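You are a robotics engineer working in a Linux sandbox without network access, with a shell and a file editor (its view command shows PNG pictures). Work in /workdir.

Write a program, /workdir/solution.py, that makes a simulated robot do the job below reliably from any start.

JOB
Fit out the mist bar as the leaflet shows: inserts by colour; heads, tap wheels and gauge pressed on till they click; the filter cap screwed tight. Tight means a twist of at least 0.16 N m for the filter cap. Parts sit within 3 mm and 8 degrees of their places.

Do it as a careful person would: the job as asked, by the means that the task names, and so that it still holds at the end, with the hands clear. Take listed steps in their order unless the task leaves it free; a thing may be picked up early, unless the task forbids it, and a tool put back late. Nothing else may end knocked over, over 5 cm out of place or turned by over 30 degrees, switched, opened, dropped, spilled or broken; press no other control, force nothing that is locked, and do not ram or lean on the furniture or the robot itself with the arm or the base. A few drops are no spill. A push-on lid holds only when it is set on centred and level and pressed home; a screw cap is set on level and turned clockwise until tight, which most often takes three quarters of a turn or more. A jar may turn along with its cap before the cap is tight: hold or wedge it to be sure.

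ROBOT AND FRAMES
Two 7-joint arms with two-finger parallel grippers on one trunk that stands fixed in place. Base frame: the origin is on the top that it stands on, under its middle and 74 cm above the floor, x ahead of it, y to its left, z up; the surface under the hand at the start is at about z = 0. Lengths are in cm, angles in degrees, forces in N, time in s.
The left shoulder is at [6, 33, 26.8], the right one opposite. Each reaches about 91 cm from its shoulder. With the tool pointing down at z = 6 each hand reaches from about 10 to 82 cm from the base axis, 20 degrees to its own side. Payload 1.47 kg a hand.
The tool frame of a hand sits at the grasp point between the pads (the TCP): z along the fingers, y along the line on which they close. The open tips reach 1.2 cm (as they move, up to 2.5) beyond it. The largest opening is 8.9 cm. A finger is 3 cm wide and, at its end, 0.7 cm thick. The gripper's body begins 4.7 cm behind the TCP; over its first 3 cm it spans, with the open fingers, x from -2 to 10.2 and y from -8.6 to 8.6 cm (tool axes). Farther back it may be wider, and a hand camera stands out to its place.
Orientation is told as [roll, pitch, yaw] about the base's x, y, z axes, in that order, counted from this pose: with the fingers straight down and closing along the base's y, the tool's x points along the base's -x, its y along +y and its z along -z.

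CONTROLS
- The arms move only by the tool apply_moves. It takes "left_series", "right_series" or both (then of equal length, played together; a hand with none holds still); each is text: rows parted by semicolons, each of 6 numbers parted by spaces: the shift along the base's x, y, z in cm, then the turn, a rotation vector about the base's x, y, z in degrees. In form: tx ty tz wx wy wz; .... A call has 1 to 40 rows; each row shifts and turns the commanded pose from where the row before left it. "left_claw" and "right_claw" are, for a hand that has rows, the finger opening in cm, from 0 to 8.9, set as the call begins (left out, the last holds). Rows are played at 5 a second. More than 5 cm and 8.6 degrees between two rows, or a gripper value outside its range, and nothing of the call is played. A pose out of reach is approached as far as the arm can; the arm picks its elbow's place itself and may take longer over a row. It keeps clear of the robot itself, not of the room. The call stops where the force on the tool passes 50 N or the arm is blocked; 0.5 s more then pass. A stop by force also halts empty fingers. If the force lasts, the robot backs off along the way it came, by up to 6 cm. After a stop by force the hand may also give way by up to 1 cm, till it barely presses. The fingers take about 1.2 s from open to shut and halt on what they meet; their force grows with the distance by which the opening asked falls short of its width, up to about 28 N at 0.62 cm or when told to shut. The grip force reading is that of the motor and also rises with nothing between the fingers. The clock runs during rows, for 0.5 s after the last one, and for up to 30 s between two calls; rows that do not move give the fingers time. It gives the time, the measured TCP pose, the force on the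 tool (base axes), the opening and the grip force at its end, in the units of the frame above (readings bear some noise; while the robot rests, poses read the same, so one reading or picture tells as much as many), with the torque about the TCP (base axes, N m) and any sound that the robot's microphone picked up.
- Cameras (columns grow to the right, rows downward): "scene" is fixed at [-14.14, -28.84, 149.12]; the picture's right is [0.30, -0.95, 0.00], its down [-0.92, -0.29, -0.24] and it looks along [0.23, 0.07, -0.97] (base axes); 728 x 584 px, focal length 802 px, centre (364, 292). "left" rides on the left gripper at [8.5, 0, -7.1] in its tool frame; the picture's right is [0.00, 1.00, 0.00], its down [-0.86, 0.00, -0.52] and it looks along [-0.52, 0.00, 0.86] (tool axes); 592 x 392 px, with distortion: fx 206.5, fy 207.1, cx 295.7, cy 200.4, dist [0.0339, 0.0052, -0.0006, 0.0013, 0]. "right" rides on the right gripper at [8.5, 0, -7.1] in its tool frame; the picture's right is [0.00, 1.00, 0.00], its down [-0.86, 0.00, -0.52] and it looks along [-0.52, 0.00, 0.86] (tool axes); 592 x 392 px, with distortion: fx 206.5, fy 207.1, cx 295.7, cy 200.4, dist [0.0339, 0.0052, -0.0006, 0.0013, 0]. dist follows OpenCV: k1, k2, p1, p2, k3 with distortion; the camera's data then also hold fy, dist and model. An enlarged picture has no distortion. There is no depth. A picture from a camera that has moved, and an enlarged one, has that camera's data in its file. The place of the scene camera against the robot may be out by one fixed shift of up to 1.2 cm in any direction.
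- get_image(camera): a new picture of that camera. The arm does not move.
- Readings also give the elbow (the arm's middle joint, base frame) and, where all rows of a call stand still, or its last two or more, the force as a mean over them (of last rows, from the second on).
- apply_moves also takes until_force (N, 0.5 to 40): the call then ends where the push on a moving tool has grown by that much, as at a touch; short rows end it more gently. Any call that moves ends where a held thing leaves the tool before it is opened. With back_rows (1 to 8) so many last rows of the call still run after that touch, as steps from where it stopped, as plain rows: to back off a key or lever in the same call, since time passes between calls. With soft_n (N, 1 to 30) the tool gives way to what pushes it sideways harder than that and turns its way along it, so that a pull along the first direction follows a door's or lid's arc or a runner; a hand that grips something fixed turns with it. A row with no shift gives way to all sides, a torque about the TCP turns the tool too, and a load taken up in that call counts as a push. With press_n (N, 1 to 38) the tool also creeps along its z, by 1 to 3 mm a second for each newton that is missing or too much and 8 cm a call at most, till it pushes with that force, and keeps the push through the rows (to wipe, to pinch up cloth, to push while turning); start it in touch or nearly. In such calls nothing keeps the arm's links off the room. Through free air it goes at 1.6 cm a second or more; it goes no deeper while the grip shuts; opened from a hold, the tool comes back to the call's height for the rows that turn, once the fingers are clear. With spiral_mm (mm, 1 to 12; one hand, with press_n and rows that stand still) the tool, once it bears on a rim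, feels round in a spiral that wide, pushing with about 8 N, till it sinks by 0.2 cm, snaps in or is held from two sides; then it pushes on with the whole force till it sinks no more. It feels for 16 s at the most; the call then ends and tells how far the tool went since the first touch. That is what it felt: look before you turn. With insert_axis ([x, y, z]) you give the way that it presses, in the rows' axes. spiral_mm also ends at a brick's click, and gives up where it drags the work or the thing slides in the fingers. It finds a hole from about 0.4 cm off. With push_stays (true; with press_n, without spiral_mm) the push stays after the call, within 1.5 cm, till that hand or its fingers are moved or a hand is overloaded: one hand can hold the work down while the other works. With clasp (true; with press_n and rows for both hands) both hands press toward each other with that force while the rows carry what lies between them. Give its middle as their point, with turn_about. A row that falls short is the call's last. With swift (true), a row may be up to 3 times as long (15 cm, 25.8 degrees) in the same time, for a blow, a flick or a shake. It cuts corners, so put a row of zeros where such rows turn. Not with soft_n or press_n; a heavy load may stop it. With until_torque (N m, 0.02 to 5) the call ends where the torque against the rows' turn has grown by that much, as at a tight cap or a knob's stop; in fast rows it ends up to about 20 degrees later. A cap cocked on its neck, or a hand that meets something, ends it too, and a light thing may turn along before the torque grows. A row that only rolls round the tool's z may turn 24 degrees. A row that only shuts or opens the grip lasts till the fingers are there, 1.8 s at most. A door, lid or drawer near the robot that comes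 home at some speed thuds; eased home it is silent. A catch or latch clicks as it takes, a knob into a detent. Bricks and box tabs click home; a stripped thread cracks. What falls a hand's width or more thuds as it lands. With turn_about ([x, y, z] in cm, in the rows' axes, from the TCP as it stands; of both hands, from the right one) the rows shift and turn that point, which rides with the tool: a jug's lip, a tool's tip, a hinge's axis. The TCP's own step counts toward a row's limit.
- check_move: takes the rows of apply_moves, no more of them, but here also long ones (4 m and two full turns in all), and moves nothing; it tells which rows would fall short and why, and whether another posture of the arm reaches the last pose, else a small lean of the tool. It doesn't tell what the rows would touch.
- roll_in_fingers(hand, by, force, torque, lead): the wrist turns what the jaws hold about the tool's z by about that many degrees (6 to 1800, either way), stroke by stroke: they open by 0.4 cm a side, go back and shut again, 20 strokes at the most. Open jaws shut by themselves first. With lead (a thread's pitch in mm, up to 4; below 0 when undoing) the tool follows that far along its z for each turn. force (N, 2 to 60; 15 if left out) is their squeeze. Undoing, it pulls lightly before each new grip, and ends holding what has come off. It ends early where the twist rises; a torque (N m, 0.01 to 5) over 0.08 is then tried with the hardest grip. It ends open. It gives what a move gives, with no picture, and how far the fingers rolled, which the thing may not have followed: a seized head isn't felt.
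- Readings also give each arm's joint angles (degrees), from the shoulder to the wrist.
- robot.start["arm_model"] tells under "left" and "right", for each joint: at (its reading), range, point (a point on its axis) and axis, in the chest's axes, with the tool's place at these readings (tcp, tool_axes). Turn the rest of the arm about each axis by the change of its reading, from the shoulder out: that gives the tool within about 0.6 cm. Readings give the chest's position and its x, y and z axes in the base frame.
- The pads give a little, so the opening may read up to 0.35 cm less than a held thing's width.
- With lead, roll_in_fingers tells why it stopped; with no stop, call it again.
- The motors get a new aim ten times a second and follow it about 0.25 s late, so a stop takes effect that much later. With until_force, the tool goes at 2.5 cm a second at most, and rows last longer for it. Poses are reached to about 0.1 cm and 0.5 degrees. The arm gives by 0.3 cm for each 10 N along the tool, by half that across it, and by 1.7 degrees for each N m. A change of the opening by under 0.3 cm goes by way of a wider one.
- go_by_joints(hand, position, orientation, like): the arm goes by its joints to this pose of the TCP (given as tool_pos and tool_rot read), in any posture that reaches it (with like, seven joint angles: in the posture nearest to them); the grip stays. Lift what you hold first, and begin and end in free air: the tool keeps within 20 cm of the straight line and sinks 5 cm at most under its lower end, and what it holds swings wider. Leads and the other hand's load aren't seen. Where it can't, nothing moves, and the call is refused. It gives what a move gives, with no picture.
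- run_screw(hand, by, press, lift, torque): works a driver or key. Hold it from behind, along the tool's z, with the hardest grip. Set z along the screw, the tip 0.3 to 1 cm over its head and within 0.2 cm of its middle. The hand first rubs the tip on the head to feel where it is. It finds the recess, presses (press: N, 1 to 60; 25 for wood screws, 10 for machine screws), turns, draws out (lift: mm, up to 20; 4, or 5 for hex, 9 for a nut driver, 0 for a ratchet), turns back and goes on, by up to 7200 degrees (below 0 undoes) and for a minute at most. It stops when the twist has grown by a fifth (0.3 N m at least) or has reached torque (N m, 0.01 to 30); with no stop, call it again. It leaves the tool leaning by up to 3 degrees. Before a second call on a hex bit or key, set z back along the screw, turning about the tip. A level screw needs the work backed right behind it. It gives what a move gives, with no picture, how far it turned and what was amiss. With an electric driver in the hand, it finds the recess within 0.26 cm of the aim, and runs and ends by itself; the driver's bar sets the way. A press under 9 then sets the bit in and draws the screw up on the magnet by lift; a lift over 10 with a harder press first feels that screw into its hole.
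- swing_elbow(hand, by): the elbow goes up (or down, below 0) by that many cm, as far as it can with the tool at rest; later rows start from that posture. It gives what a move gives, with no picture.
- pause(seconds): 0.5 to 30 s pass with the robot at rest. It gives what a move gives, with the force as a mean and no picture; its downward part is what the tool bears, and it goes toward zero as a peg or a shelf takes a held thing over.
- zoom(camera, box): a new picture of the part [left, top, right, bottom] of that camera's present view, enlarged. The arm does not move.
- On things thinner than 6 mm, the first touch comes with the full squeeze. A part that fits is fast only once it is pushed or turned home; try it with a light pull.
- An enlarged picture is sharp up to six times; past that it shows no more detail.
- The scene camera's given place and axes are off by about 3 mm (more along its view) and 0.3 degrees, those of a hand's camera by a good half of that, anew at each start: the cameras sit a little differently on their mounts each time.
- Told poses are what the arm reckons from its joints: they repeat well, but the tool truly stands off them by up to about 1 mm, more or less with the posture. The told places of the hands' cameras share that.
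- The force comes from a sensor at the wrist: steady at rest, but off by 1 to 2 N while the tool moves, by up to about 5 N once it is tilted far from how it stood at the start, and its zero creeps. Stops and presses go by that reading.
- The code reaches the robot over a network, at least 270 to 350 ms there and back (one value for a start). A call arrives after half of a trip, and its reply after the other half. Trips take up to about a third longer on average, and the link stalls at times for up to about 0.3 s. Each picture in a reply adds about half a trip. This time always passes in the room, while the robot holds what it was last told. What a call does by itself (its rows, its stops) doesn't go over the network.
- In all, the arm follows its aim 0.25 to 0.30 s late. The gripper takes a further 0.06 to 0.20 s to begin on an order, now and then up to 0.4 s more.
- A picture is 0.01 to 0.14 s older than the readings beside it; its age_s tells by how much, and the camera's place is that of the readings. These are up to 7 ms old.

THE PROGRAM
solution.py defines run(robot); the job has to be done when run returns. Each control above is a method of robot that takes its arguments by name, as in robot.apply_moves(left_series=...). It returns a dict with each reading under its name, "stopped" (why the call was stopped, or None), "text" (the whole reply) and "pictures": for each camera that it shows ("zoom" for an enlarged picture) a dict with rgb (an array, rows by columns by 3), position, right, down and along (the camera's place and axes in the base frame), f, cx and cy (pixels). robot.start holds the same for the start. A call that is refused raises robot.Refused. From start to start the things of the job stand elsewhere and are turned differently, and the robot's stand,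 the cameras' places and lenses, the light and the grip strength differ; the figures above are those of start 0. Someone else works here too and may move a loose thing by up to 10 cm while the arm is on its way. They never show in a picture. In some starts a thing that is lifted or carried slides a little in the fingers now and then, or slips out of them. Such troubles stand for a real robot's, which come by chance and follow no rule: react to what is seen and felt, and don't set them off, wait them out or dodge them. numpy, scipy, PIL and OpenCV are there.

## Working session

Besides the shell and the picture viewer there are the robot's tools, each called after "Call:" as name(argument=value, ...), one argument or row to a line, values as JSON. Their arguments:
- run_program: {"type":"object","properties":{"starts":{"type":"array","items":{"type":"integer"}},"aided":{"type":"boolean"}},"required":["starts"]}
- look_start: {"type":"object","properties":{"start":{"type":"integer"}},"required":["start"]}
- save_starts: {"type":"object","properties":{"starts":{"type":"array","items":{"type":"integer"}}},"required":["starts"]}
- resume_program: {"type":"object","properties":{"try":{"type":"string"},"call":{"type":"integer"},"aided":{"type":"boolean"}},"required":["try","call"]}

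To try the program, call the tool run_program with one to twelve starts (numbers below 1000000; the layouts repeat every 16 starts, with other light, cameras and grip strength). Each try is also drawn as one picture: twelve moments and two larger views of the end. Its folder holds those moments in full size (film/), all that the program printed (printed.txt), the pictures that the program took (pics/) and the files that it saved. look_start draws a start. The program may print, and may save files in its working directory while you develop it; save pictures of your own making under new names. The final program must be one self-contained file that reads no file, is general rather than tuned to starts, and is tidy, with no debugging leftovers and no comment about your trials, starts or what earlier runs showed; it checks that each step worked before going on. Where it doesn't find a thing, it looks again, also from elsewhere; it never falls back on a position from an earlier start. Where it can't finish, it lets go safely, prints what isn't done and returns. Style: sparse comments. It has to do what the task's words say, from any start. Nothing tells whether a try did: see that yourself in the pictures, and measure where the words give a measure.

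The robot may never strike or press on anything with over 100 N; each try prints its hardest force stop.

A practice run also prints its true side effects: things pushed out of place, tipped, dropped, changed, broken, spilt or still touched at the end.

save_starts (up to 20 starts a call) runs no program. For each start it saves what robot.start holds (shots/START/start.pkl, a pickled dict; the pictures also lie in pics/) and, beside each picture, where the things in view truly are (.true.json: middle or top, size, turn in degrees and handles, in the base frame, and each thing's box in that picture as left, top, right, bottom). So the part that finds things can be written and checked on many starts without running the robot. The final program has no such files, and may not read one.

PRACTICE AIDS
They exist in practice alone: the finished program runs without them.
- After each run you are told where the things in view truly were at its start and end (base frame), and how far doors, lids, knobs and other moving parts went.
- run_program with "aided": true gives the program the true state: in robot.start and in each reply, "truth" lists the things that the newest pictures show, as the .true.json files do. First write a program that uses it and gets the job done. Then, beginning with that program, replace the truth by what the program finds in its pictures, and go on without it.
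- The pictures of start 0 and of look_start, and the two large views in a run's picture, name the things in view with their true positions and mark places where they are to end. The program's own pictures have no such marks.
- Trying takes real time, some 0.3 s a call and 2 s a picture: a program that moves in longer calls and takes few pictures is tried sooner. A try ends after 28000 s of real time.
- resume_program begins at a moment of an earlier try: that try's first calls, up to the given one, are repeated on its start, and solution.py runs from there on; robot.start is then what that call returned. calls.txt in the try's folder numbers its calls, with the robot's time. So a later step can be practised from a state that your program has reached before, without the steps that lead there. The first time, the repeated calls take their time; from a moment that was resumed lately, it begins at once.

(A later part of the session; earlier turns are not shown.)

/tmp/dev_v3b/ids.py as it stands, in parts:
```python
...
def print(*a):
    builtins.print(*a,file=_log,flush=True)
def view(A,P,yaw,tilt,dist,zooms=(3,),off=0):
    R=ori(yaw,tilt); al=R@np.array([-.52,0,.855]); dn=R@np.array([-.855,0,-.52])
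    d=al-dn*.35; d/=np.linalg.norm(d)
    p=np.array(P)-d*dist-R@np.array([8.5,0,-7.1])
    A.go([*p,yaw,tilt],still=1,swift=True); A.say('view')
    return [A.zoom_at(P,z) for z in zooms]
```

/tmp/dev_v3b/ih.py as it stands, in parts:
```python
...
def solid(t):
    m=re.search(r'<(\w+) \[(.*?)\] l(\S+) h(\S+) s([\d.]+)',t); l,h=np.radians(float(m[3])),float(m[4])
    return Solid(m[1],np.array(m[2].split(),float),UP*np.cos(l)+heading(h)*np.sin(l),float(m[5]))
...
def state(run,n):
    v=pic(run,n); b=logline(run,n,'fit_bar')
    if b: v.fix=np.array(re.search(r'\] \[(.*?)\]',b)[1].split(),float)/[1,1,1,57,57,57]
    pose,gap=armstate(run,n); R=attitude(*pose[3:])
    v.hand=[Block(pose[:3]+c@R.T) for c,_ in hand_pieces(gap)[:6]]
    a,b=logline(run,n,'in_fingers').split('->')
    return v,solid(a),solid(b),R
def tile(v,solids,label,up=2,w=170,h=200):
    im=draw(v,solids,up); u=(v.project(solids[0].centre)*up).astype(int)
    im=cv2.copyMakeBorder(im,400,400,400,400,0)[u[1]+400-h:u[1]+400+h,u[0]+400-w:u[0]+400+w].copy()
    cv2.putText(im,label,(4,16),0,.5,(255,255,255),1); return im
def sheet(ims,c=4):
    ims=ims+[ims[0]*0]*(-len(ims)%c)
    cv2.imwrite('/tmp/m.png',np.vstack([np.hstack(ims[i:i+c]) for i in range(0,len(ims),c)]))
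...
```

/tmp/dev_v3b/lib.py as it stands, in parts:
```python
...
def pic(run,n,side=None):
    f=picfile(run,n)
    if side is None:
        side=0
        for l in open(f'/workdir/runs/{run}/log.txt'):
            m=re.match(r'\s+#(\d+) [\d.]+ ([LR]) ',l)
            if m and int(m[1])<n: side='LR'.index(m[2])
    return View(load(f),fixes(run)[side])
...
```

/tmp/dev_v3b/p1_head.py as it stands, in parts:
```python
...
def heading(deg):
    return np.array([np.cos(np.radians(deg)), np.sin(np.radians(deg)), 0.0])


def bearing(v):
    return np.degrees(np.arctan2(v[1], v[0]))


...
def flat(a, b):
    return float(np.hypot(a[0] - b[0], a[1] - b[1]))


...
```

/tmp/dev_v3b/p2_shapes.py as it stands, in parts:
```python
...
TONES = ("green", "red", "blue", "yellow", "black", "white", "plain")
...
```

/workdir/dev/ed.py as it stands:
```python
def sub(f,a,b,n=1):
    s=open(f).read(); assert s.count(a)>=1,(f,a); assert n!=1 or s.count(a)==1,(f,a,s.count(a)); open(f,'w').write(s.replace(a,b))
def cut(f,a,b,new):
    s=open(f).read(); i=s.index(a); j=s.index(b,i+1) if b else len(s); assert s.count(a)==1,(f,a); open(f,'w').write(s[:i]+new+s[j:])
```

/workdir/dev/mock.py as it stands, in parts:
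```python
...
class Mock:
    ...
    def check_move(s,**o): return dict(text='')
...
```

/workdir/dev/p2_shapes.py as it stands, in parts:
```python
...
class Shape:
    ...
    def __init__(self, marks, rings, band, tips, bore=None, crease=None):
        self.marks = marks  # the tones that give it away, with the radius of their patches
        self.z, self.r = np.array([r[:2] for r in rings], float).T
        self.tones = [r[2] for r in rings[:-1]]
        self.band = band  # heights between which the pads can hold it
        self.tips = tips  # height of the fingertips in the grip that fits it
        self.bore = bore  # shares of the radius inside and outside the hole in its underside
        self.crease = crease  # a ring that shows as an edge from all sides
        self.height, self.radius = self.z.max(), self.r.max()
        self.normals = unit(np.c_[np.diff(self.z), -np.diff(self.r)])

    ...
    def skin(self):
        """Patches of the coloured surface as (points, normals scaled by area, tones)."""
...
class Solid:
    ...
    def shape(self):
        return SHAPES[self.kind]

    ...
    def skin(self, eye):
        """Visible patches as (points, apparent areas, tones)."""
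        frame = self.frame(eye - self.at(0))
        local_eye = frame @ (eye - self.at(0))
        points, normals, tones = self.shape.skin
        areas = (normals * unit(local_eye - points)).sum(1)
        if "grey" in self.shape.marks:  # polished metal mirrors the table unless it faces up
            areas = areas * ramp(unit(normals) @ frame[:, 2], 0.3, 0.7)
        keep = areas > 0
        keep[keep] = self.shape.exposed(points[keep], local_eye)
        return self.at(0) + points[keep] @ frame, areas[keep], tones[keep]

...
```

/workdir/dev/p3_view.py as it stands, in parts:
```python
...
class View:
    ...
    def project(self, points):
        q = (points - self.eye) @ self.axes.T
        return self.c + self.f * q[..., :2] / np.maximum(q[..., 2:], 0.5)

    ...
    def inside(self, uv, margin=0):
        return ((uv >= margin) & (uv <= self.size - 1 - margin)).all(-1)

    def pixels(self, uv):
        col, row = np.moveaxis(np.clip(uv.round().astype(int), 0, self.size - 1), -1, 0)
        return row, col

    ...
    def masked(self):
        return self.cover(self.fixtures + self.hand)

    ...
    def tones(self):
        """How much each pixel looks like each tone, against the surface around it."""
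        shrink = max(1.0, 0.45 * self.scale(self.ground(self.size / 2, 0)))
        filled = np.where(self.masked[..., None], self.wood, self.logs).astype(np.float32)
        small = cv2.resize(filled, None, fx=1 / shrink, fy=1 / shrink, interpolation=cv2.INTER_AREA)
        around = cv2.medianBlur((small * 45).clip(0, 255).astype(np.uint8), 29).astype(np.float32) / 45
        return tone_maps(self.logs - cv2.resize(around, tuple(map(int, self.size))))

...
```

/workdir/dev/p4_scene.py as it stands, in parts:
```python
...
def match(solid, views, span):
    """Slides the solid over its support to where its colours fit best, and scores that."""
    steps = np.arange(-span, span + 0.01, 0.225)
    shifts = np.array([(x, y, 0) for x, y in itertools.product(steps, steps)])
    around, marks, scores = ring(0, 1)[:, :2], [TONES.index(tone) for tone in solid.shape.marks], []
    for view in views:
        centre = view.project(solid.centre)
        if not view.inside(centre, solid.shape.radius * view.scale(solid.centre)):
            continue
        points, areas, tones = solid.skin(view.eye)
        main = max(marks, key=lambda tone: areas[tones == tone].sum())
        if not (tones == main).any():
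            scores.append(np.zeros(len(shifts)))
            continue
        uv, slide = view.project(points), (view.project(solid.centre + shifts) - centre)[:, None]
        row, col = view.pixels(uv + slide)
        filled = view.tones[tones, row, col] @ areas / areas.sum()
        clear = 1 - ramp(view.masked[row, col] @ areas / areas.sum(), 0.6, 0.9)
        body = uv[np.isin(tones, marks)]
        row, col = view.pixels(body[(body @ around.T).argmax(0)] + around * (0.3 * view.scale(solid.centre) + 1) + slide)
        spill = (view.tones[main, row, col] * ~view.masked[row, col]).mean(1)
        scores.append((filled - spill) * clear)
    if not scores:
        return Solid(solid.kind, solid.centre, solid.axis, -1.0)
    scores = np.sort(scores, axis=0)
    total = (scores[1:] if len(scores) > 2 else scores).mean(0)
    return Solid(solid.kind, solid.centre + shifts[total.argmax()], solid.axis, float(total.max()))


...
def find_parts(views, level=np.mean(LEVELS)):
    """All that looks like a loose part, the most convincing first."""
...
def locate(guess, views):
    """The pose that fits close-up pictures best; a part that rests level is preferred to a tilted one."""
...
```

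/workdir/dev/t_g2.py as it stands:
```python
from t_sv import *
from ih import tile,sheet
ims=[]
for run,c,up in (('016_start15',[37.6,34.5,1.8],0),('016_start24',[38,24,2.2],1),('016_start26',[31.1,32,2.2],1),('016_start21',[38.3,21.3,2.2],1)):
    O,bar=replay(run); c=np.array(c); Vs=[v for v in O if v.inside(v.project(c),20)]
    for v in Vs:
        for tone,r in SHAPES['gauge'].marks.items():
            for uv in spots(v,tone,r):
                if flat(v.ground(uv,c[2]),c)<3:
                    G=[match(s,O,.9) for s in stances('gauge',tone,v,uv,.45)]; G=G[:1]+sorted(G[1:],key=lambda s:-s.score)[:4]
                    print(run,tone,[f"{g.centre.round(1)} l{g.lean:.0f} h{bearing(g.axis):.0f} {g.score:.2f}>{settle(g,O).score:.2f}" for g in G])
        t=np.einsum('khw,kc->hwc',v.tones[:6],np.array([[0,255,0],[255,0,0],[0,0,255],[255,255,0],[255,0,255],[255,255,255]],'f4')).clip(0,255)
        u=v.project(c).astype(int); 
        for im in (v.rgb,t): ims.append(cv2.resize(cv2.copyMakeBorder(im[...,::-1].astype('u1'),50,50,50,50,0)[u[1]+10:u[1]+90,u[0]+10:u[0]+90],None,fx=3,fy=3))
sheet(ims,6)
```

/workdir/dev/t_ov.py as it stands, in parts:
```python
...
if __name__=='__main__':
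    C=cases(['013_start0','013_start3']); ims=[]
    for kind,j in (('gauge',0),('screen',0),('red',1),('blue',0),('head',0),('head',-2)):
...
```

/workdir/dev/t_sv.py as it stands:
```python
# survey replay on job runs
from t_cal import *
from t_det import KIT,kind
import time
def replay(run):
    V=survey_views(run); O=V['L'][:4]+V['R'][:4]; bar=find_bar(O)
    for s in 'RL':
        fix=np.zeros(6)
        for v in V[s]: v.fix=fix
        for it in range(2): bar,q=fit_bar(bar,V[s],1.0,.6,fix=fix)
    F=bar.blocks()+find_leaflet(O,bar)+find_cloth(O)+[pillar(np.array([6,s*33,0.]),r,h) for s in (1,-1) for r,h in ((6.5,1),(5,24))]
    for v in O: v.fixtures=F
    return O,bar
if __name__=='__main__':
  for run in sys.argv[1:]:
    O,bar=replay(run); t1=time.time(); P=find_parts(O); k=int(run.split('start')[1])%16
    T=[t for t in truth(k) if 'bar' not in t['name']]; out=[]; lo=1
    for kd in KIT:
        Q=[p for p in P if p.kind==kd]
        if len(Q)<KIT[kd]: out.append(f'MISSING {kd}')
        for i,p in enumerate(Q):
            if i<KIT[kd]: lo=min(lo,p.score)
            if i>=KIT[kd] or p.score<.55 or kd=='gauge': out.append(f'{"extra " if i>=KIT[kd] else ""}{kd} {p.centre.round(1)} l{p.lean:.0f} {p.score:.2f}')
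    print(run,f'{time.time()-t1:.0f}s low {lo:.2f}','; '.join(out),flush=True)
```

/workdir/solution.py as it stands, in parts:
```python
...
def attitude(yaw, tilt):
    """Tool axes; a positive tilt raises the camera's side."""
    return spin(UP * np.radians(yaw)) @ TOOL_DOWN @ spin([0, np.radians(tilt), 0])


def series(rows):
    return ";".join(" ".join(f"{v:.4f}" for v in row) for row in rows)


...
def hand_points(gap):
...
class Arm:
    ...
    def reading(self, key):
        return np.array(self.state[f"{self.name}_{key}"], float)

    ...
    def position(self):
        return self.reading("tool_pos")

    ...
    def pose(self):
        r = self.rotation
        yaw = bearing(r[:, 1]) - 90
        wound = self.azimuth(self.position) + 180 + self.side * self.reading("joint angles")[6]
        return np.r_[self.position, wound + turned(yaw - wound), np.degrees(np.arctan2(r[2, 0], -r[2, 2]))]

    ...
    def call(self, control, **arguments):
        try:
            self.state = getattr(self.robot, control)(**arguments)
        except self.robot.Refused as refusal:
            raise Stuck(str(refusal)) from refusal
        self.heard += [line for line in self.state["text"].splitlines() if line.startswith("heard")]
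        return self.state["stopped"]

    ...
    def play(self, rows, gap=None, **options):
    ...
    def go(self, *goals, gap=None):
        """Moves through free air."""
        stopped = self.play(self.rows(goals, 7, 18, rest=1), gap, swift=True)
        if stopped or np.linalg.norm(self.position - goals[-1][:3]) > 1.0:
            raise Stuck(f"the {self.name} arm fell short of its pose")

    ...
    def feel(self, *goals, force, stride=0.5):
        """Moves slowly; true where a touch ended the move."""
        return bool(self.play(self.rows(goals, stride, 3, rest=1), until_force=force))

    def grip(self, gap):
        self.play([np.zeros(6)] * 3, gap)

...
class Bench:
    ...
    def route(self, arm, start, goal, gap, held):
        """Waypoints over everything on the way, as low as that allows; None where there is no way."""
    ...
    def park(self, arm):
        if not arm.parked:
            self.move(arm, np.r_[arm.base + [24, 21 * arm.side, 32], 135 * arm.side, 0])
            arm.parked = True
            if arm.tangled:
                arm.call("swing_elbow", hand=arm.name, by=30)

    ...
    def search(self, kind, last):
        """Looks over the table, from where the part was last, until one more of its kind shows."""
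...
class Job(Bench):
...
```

```bash
cd /workdir/dev; sed -i 's/areas = areas \* ramp(unit(normals) @ frame\[:, 2\], 0.3, 0.7)/areas = areas * (0.02 + ramp(unit(normals) @ frame[:, 2], 0.3, 0.7))/' p2_shapes.py; python3 t_g2.py | cut -c1-200 | head -3; cat > t_fp.py <<'E'
from t_sv import *
from ih import tile,sheet
ims=[]
for run,c in (('016_start26',[2.7,20.6,1.7]),('016_start28',[6.2,-11.8,.5]),('016_start28',[65.4,28.6,2.2]),('013_start0',[50.1,16.1,.8]),('016_start9',[7.7,-22.5,.6]),('013_start0',[10.1,26.5,1.9])):
    O,bar=replay(run); c=np.array(c); Vs=[v for v in O if v.inside(v.project(c),3)][:2]
    for v in Vs:
        t=np.einsum('khw,kc->hwc',v.tones[:6],np.array([[0,255,0],[255,0,0],[0,0,255],[255,255,0],[255,0,255],[255,255,255]],'f4')).clip(0,255)*(1-.6*v.masked[...,None])
        u=v.project(c).astype(int); 
        for im in (v.rgb,t): ims.append(cv2.resize(cv2.copyMakeBorder(im[...,::-1].astype('u1'),50,50,50,50,0)[u[1]:u[1]+100,u[0]:u[0]+100],None,fx=2,fy=2))
sheet(ims,8)
E
python3 t_fp.py
```

```text
016_start15 grey ['[36.8 34.7  1.8] l0 h0 0.17>0.07', '[37.7 34.6  2.3] l90 h100 0.48>0.40', '[37.4 34.2  2.3] l90 h120 0.45>0.27', '[37.5 34.6  2.2] l90 h80 0.45>0.39', '[37.7 34.4  2.2] l90 h60 0.40
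016_start15 yellow ['[37.9 34.6  2.2] l90 h0 0.12>0.07', '[37.9 34.5  2.3] l90 h100 0.49>0.40', '[37.4 34.5  2.3] l90 h80 0.46>0.40', '[37.6 34.4  2.2] l90 h120 0.45>0.29', '[37.7 34.4  2.2] l90 h60 0
016_start15 grey ['[37.4 34.6  1.8] l0 h0 0.16>0.10', '[37.7 34.6  2.3] l90 h100 0.47>0.40', '[37.6 34.4  2.3] l90 h80 0.45>0.40', '[37.2 34.3  2.3] l90 h120 0.44>0.25', '[37.8 34.2  2.2] l90 h60 0.39
```

View /tmp/m.png

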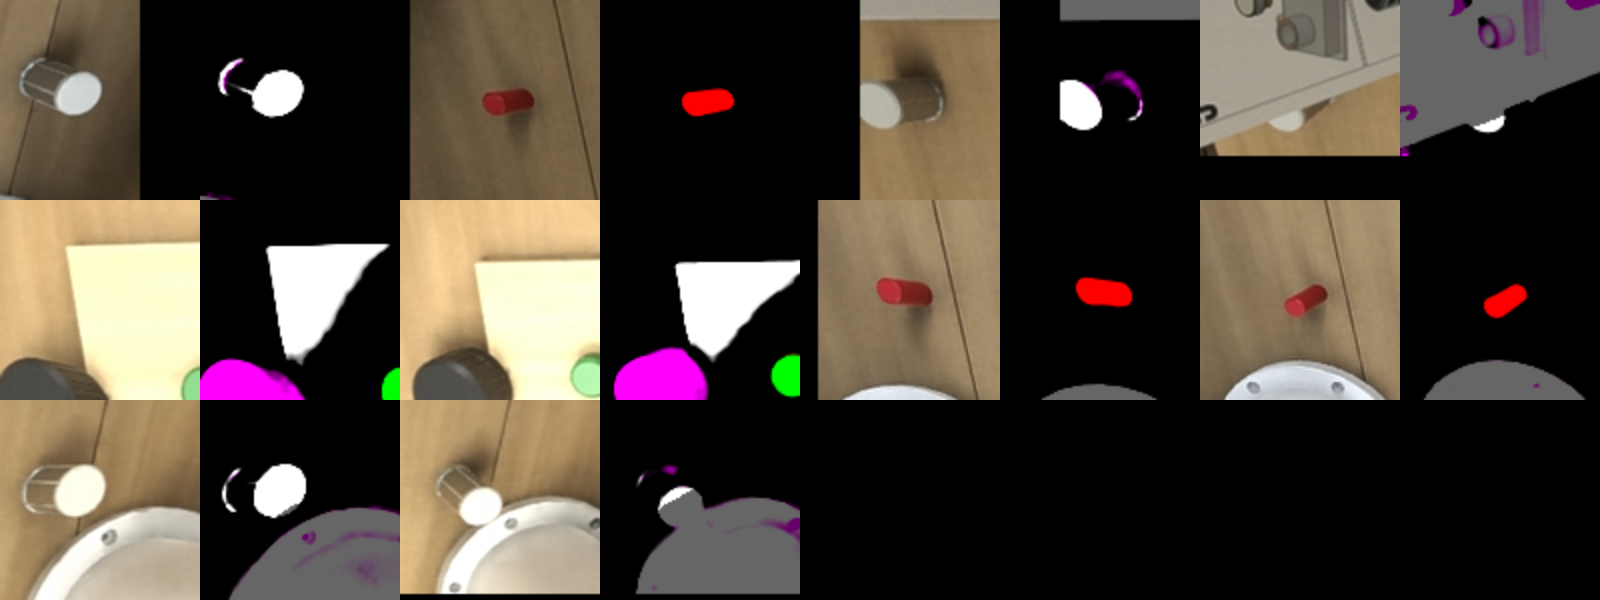

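```bash
cd /workdir/dev; cat > t_g3.py <<'E'
from t_sv import *
from ih import tile,sheet
O,bar=replay('016_start15'); ims=[]
g=Solid('gauge',np.array([37.6,34.55,1.8]),heading(92))
Vs=[v for v in O if v.inside(v.project(g.centre),20)]+[pic('016_start15',n) for n in (335,342,358)]
for v in Vs:
    s=locate(g,[v]); p,a,t=s.skin(v.eye); uv=v.project(p); r,c=v.pixels(uv)
    print(s.centre.round(2),round(s.lean),round(bearing(s.axis)),round(s.score,2),'match',round(match(s,[v],0).score,2),[(TONES[k],round(a[t==k].sum()/a.sum(),2),round(float(v.tones[k,r,c][t==k]@a[t==k]/a[t==k].sum()),2)) for k in set(t)],[(q.kind,round(q.lean),round(q.score,2)) for q in find_parts([v]) if flat(q.centre,g.centre)<3])
    ims.append(tile(v,[s],'',4,150,150))
sheet(ims,5)
E
python3 t_g3.py
```

```text
[37.65 34.56  1.8 ] 90 97 0.8 match 0.48 [('yellow', np.float64(0.44), 0.32), ('white', np.float64(0.0), 0.0), ('grey', np.float64(0.56), 0.61)] [('gauge', 90, np.float64(0.4))]
[37.61 34.36  2.7 ] 90 96 0.94 match 0.43 [('yellow', np.float64(0.45), 0.18), ('grey', np.float64(0.55), 0.63)] [('gauge', 90, np.float64(0.4))]
[37.58 34.29  2.7 ] 90 97 0.96 match 0.42 [('yellow', np.float64(0.46), 0.2), ('grey', np.float64(0.54), 0.61)] [('gauge', 90, np.float64(0.43))]
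[37.74 34.55  1.8 ] 90 98 0.93 match 0.47 [('yellow', np.float64(0.46), 0.24), ('grey', np.float64(0.54), 0.66)] [('gauge', 90, np.float64(0.44))]
[37.69 34.53  1.8 ] 90 97 0.85 match 0.59 [('yellow', np.float64(0.43), 0.54), ('white', np.float64(0.01), 0.0), ('grey', np.float64(0.56), 0.63)] [('gauge', 90, np.float64(0.55))]
```

View /tmp/m.png

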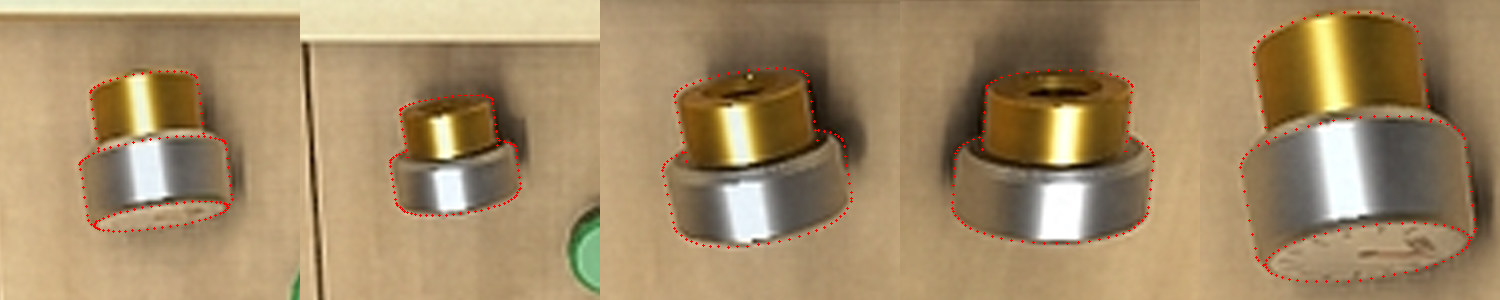

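```bash
cd /workdir/dev; python3 - <<'E'
from ed import *
sub('p2_shapes.py','''        if "grey" in self.shape.marks:  # polished metal mirrors the table unless it faces up
''','''        if self.shape.polished:  # it mirrors the table wherever it does not face up
''')
sub('p2_shapes.py','''        self.band = band''','''        self.polished = "grey" in marks
        self.band = band''')
sub('p4_scene.py','''        filled = view.tones[tones, row, col] @ areas / areas.sum()
''','''        filled = view.tones[tones, row, col] @ areas / areas.sum()
        if solid.shape.polished:  # highlights take up a part of it
            filled = np.sqrt(filled)
''')
E
python3 t_g3.py | sed 's/np.float64//g';  ls -d ../runs/016_* ../runs/013_* | xargs -n1 basename | xargs -P2 -n9 python3 t_sv.py | sort | tee /tmp/sv_after.txt
```

```text
[37.65 34.56  1.8 ] 90 97 0.8 match 0.69 [('yellow', (0.44), 0.32), ('white', (0.0), 0.0), ('grey', (0.56), 0.61)] [('gauge', 90, (0.59))]
[37.61 34.36  2.7 ] 90 96 0.94 match 0.65 [('yellow', (0.45), 0.18), ('grey', (0.55), 0.63)] [('gauge', 90, (0.62))]
[37.58 34.29  2.7 ] 90 97 0.96 match 0.65 [('yellow', (0.46), 0.2), ('grey', (0.54), 0.61)] [('gauge', 90, (0.65))]
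[37.74 34.55  1.8 ] 90 98 0.93 match 0.68 [('yellow', (0.46), 0.24), ('grey', (0.54), 0.66)] [('gauge', 90, (0.65))]
[37.69 34.53  1.8 ] 90 97 0.85 match 0.77 [('yellow', (0.43), 0.54), ('white', (0.01), 0.0), ('grey', (0.56), 0.63)] [('gauge', 90, (0.7))]
013_start0 19s low 0.62 gauge [18.  13.9  1.4] l1 0.94; extra screen [10.1 26.5  1.9] l90 0.42; extra screen [50.1 16.1  0.8] l90 0.41; extra screen [49.7 31.6  1. ] l90 0.37
013_start1 12s low 0.61 gauge [31.6 50.   2.1] l1 0.88
013_start2 13s low 0.64 gauge [30.7  6.5  2. ] l0 0.98
013_start3 12s low 0.64 gauge [38.4 52.6  1.5] l0 0.99
013_start4 15s low 0.59 gauge [48.5 47.1  2.2] l1 0.93
013_start6 16s low 0.62 gauge [10.8 20.9  1.5] l1 0.95
016_start11 13s low 0.64 extra yellow [14.4 -9.4  0.6] l90 0.38; gauge [42.1 38.6  2.2] l0 0.99
016_start13 11s low 0.66 gauge [25.2 56.2  1.4] l0 0.98
016_start15 17s low 0.58 extra red [ 26.9 -44.4   0.5] l90 0.36; gauge [37.7 34.5  1.9] l90 0.60; extra screen [48.7 29.3  1. ] l90 0.41
016_start17 12s low 0.61 gauge [31.6 50.   2.1] l1 0.89
016_start21 18s low 0.63 extra red [ 19.2 -49.    0.6] l90 0.39; gauge [38.3 21.3  2.3] l0 0.95
016_start22 17s low 0.60 gauge [10.7 21.   1.4] l1 0.95; extra screen [49.2 28.3  1.1] l90 0.37
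016_start23 14s low 0.62 gauge [18.1 30.3  1.4] l1 0.92
016_start24 13s low 0.56 gauge [38.8 24.5  2.2] l0 0.90
016_start26 14s low 0.57 gauge [31.  32.   1.8] l0 0.83; extra screen [ 2.7 20.6  1.7] l90 0.61
016_start28 12s low 0.44 extra red [  6.2 -11.8   0.5] l90 0.65; gauge [36.4 59.6  1.5] l0 1.00; screen [65.4 28.6  2.2] l0 0.44
016_start30 12s low 0.69 gauge [18.6  7.9  1.3] l1 0.96
016_start9 13s low 0.67 extra red [  7.7 -22.5   0.6] l90 0.45; gauge [23.2 35.4  2.1] l0 0.97
```

```bash
cd /workdir/dev; cat > e11.py <<'E'
def run(robot):
    import time, re
    job = Job(robot); L, R = job.arms
    def short(t): return ' / '.join(l for l in t.split('\n') if l and not l.startswith(('left_', 'right_', 'left j', 'right j', 'chest', 'clock')))[:330]
    def check(arm, rows, tag):
        t = time.time(); r = robot.check_move(**{f"{arm.name}_series": series(rows[:40])}); print(tag, len(rows), f'{time.time()-t:.1f}s', short(r['text'])); return r['text']
    for arm in job.arms:
        arm.play(arm.rows([np.r_[arm.position[:2], 36, arm.pose[3:]]], 4, 8))
    for arm in job.arms: job.park(arm)
    for like in ([139, 31, -170, 131, 0, 80, -86], [-41, -31, 0, 131, 0, 80, -86]):
        try:
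            L.call("go_by_joints", hand="left", position=L.position.tolist(), orientation=L.reading("tool_rot").tolist(), like=like)
            print(L.state['clock'], L.pose.round(1), L.reading("joint angles"), L.reading("elbow"), short(L.state['text']))
        except Stuck as e: print('refused', e)
    R.grip(2.2)
    for tilt, twist, z in ((-30, 180, 3.6), (-32, 150, 3.6), (45, 14, 3.6), (60, 14, 3.0), (72, 14, 2.6), (60, 40, 3.0)):
        P = [np.r_[(R.base + r * heading(10))[:2], z, 10 + twist, tilt] for r in np.r_[24, 20, 16, np.arange(13, 8, -0.2)]]
        rows = R.rows([np.r_[P[0][:2], 20, P[0][3:]], P[0]], 40, 120); n = len(rows)
        rows += [np.r_[b[:3] - a[:3], 0, 0, 0] for a, b in zip(P, P[1:])]
        t = robot.check_move(right_series=series(rows))['text']; m = re.search(r'row ([\d, ]+) \(row \d+: (.*?);', t)
        bad = set(map(int, m[1].split(','))) if m else set(); p = P[max([i for i in range(len(P)) if n + i not in bad], default=0)]
        pts, mg = hand_points(2.2); w = p[:3] + pts @ attitude(*p[3:]).T; d = np.linalg.norm((w - R.base)[:, :2], axis=1); k = d.argmin()
        print(tilt, twist, 'r', round(flat(p, R.base), 1), 'hand', d[k].round(2), 'z', w[k, 2].round(1), m and m[2])
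    g = np.array([16.39, 30.76, 3.15, 165, -30])
    L.go(*job.route(L, L.pose, g + [0, 0, 2.6, 0, 0], 4, None), gap=4); L.feel(g, force=4); L.grip(0)
    print(L.pose.round(1), L.gap, L.reading("joint angles"))
    up = g + [0, 0, 7.85, 0, 0]; out = up + [6, -1.3, 0, 0, 0]; far = np.array([30, 45, 11, 200, -30.])
    check(L, L.rows([up], 25, 60), 'up'); check(L, L.rows([up], 1, 18), 'up fine'); check(L, L.rows([out], 7, 18), 'diag')
    check(L, L.rows([up, far], 25, 60), 'up far'); check(L, L.rows([up, far], 7, 18), 'up far fine'); check(L, L.rows([out, far], 7, 18), 'diag far fine')
    check(L, L.rows([out, far, np.array([40, -10, 11, 90, 0.])], 7, 18), 'long')
    L.play(L.rows([up], 7, 18, rest=1), swift=True); print(L.pose.round(1), L.reading("joint angles"), short(L.state['text']))
E
cat p[1-8]_*.py e11.py > ../solution.py
```

```text
(no output)
```

Call:
run_program(
  starts=[14],
)

```text
start 14: the program ran to its end; ended at 33 s after 24 calls; force stops 0; side effects: mb tap0 is still touched; picture: runs/018_start14/film.png
truly, at the start (base frame, cm): mist bar middle [42.0, -4.7, 2.8], turned -86.0 degrees; red flow insert middle [29.1, -37.4, 2.4], turned -45.0 degrees; blue flow insert middle [25.6, -14.6, 1.5], turned -67.0 degrees; blue flow insert middle [18.7, -35.5, 1.5], turned 158.0 degrees; red flow insert middle [33.1, -36.5, 2.4], turned -90.0 degrees; filter screen middle [27.1, -10.2, 2.1], turned 47.0 degrees; mist head middle [30.7, -27.4, 3.6], turned 110.0 degrees; tap wheel middle [16.3, 30.7, 0.9], turned 96.0 degrees; mist head middle [53.1, -40.6, 1.4], turned 89.0 degrees; tap wheel middle [26.8, 22.8, 1.8], turned -90.0 degrees; mist head middle [16.3, -40.5, 2.7], turned -17.0 degrees; tap wheel middle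 [57.8, 21.6, 0.9], turned -56.0 degrees; mist head middle [12.6, -48.4, 2.7], turned -114.0 degrees; tap wheel middle [32.0, -2.3, 0.9], turned 90.0 degrees; mist head middle [54.3, -36.3, 1.4], turned 93.0 degrees; tap wheel middle [36.7, 22.9, 1.8], turned 65.0 degrees
truly, at the end (base frame, cm): mist bar middle [42.0, -4.7, 2.8], turned -86.0 degrees; red flow insert middle [29.1, -37.4, 2.4], turned -45.0 degrees; blue flow insert middle [25.6, -14.6, 1.5], turned -67.0 degrees; yellow flow insert middle [12.5, -27.1, 1.5], turned -52.0 degrees; blue flow insert middle [18.7, -35.5, 1.5], turned 158.0 degrees; red flow insert middle [33.1, -36.5, 2.4], turned -90.0 degrees; filter screen middle [27.1, -10.2, 2.1], turned 47.0 degrees; mist head middle [30.7, -27.4, 3.6], turned 110.0 degrees; tap wheel middle [16.4, 30.7, 2.1], turned 96.0 degrees; mist head middle [53.1, -40.6, 1.4], turned 89.0 degrees; tap wheel middle [26.8, 22.8, 1.8], turned -90.0 degrees; mist head middle [16.3, -40.5, 2.7], turned -17.0 degrees; tap wheel middle [57.8, 21.6, 0.9], turned -56.0 degrees; mist head middle [12.6, -48.4, 2.7], turned -114.0 degrees; tap wheel middle [32.0, -2.3, 0.9], turned 90.0 degrees; mist head middle [54.3, -36.3, 1.4], turned 93.0 degrees
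12.2 [ 29.9  54.   32.  135.4   0.3] [ 126.4   32.  -171.   130.6    5.1   81.1  -91.3] [ 0.11 23.59 54.39] 
17.2 [ 29.9  54.   32.  135.3   0.5] [-4.020e+01 -3.150e+01 -1.200e+00  1.307e+02 -1.000e-01  8.080e+01
 -8.590e+01] [-2.31 26.1  54.49] 
-30 180 r 10.0 hand 7.52 z 2.2 the arm would meet the robot's body
-32 150 r 10.8 hand 7.65 z 2.3 the arm would meet the robot's body
45 14 r 10.8 hand 7.61 z 15.6 the arm would meet the robot's body
60 14 r 11.0 hand 7.79 z 3.0 the arm would meet the robot's body
72 14 r 11.2 hand 8.06 z 3.2 the arm would meet the robot's body
60 40 r 11.4 hand 8.01 z 3.0 the arm would meet the robot's body
[ 16.4  30.7   3.2 164.9 -30.1] 2.35 [-20.2 -24.4  41.8 174.3  18.7  57.1 -15.3]
up 1 0.8s left hand would fall short: row 1 (row 1: the arm would meet the robot's body; short by 6.6 cm and 0.0 degrees; another posture of the arm reaches the last pose)
up fine 8 1.0s left hand would fall short: row 2, 3, 4, 5, 6, 7, 8 (row 2: the arm would meet the robot's body; short by 0.7 cm and 0.0 degrees; another posture of the arm reaches the last pose)
diag 2 0.8s every row is in reach
up far 2 1.8s left hand would fall short: row 1 (row 1: the arm would meet the robot's body; short by 6.6 cm and 0.0 degrees; another posture of the arm reaches the last pose)
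up far fine 6 0.8s left hand would fall short: row 1, 2 (row 1: the arm would meet the robot's body; short by 2.7 cm and 0.0 degrees; another posture of the arm reaches the last pose)
diag far fine 5 0.9s every row is in reach
long 17 0.8s every row is in reach
[ 16.4  30.7   4.3 164.9 -30.1] [-18.8 -28.5  40.2 174.   19.2  61.5 -16.2] left hand out of reach, approached as far as the arm can: row 1 (row 1: the arm would meet the robot's body; short by 2.7 cm and 0.0 degrees)
```

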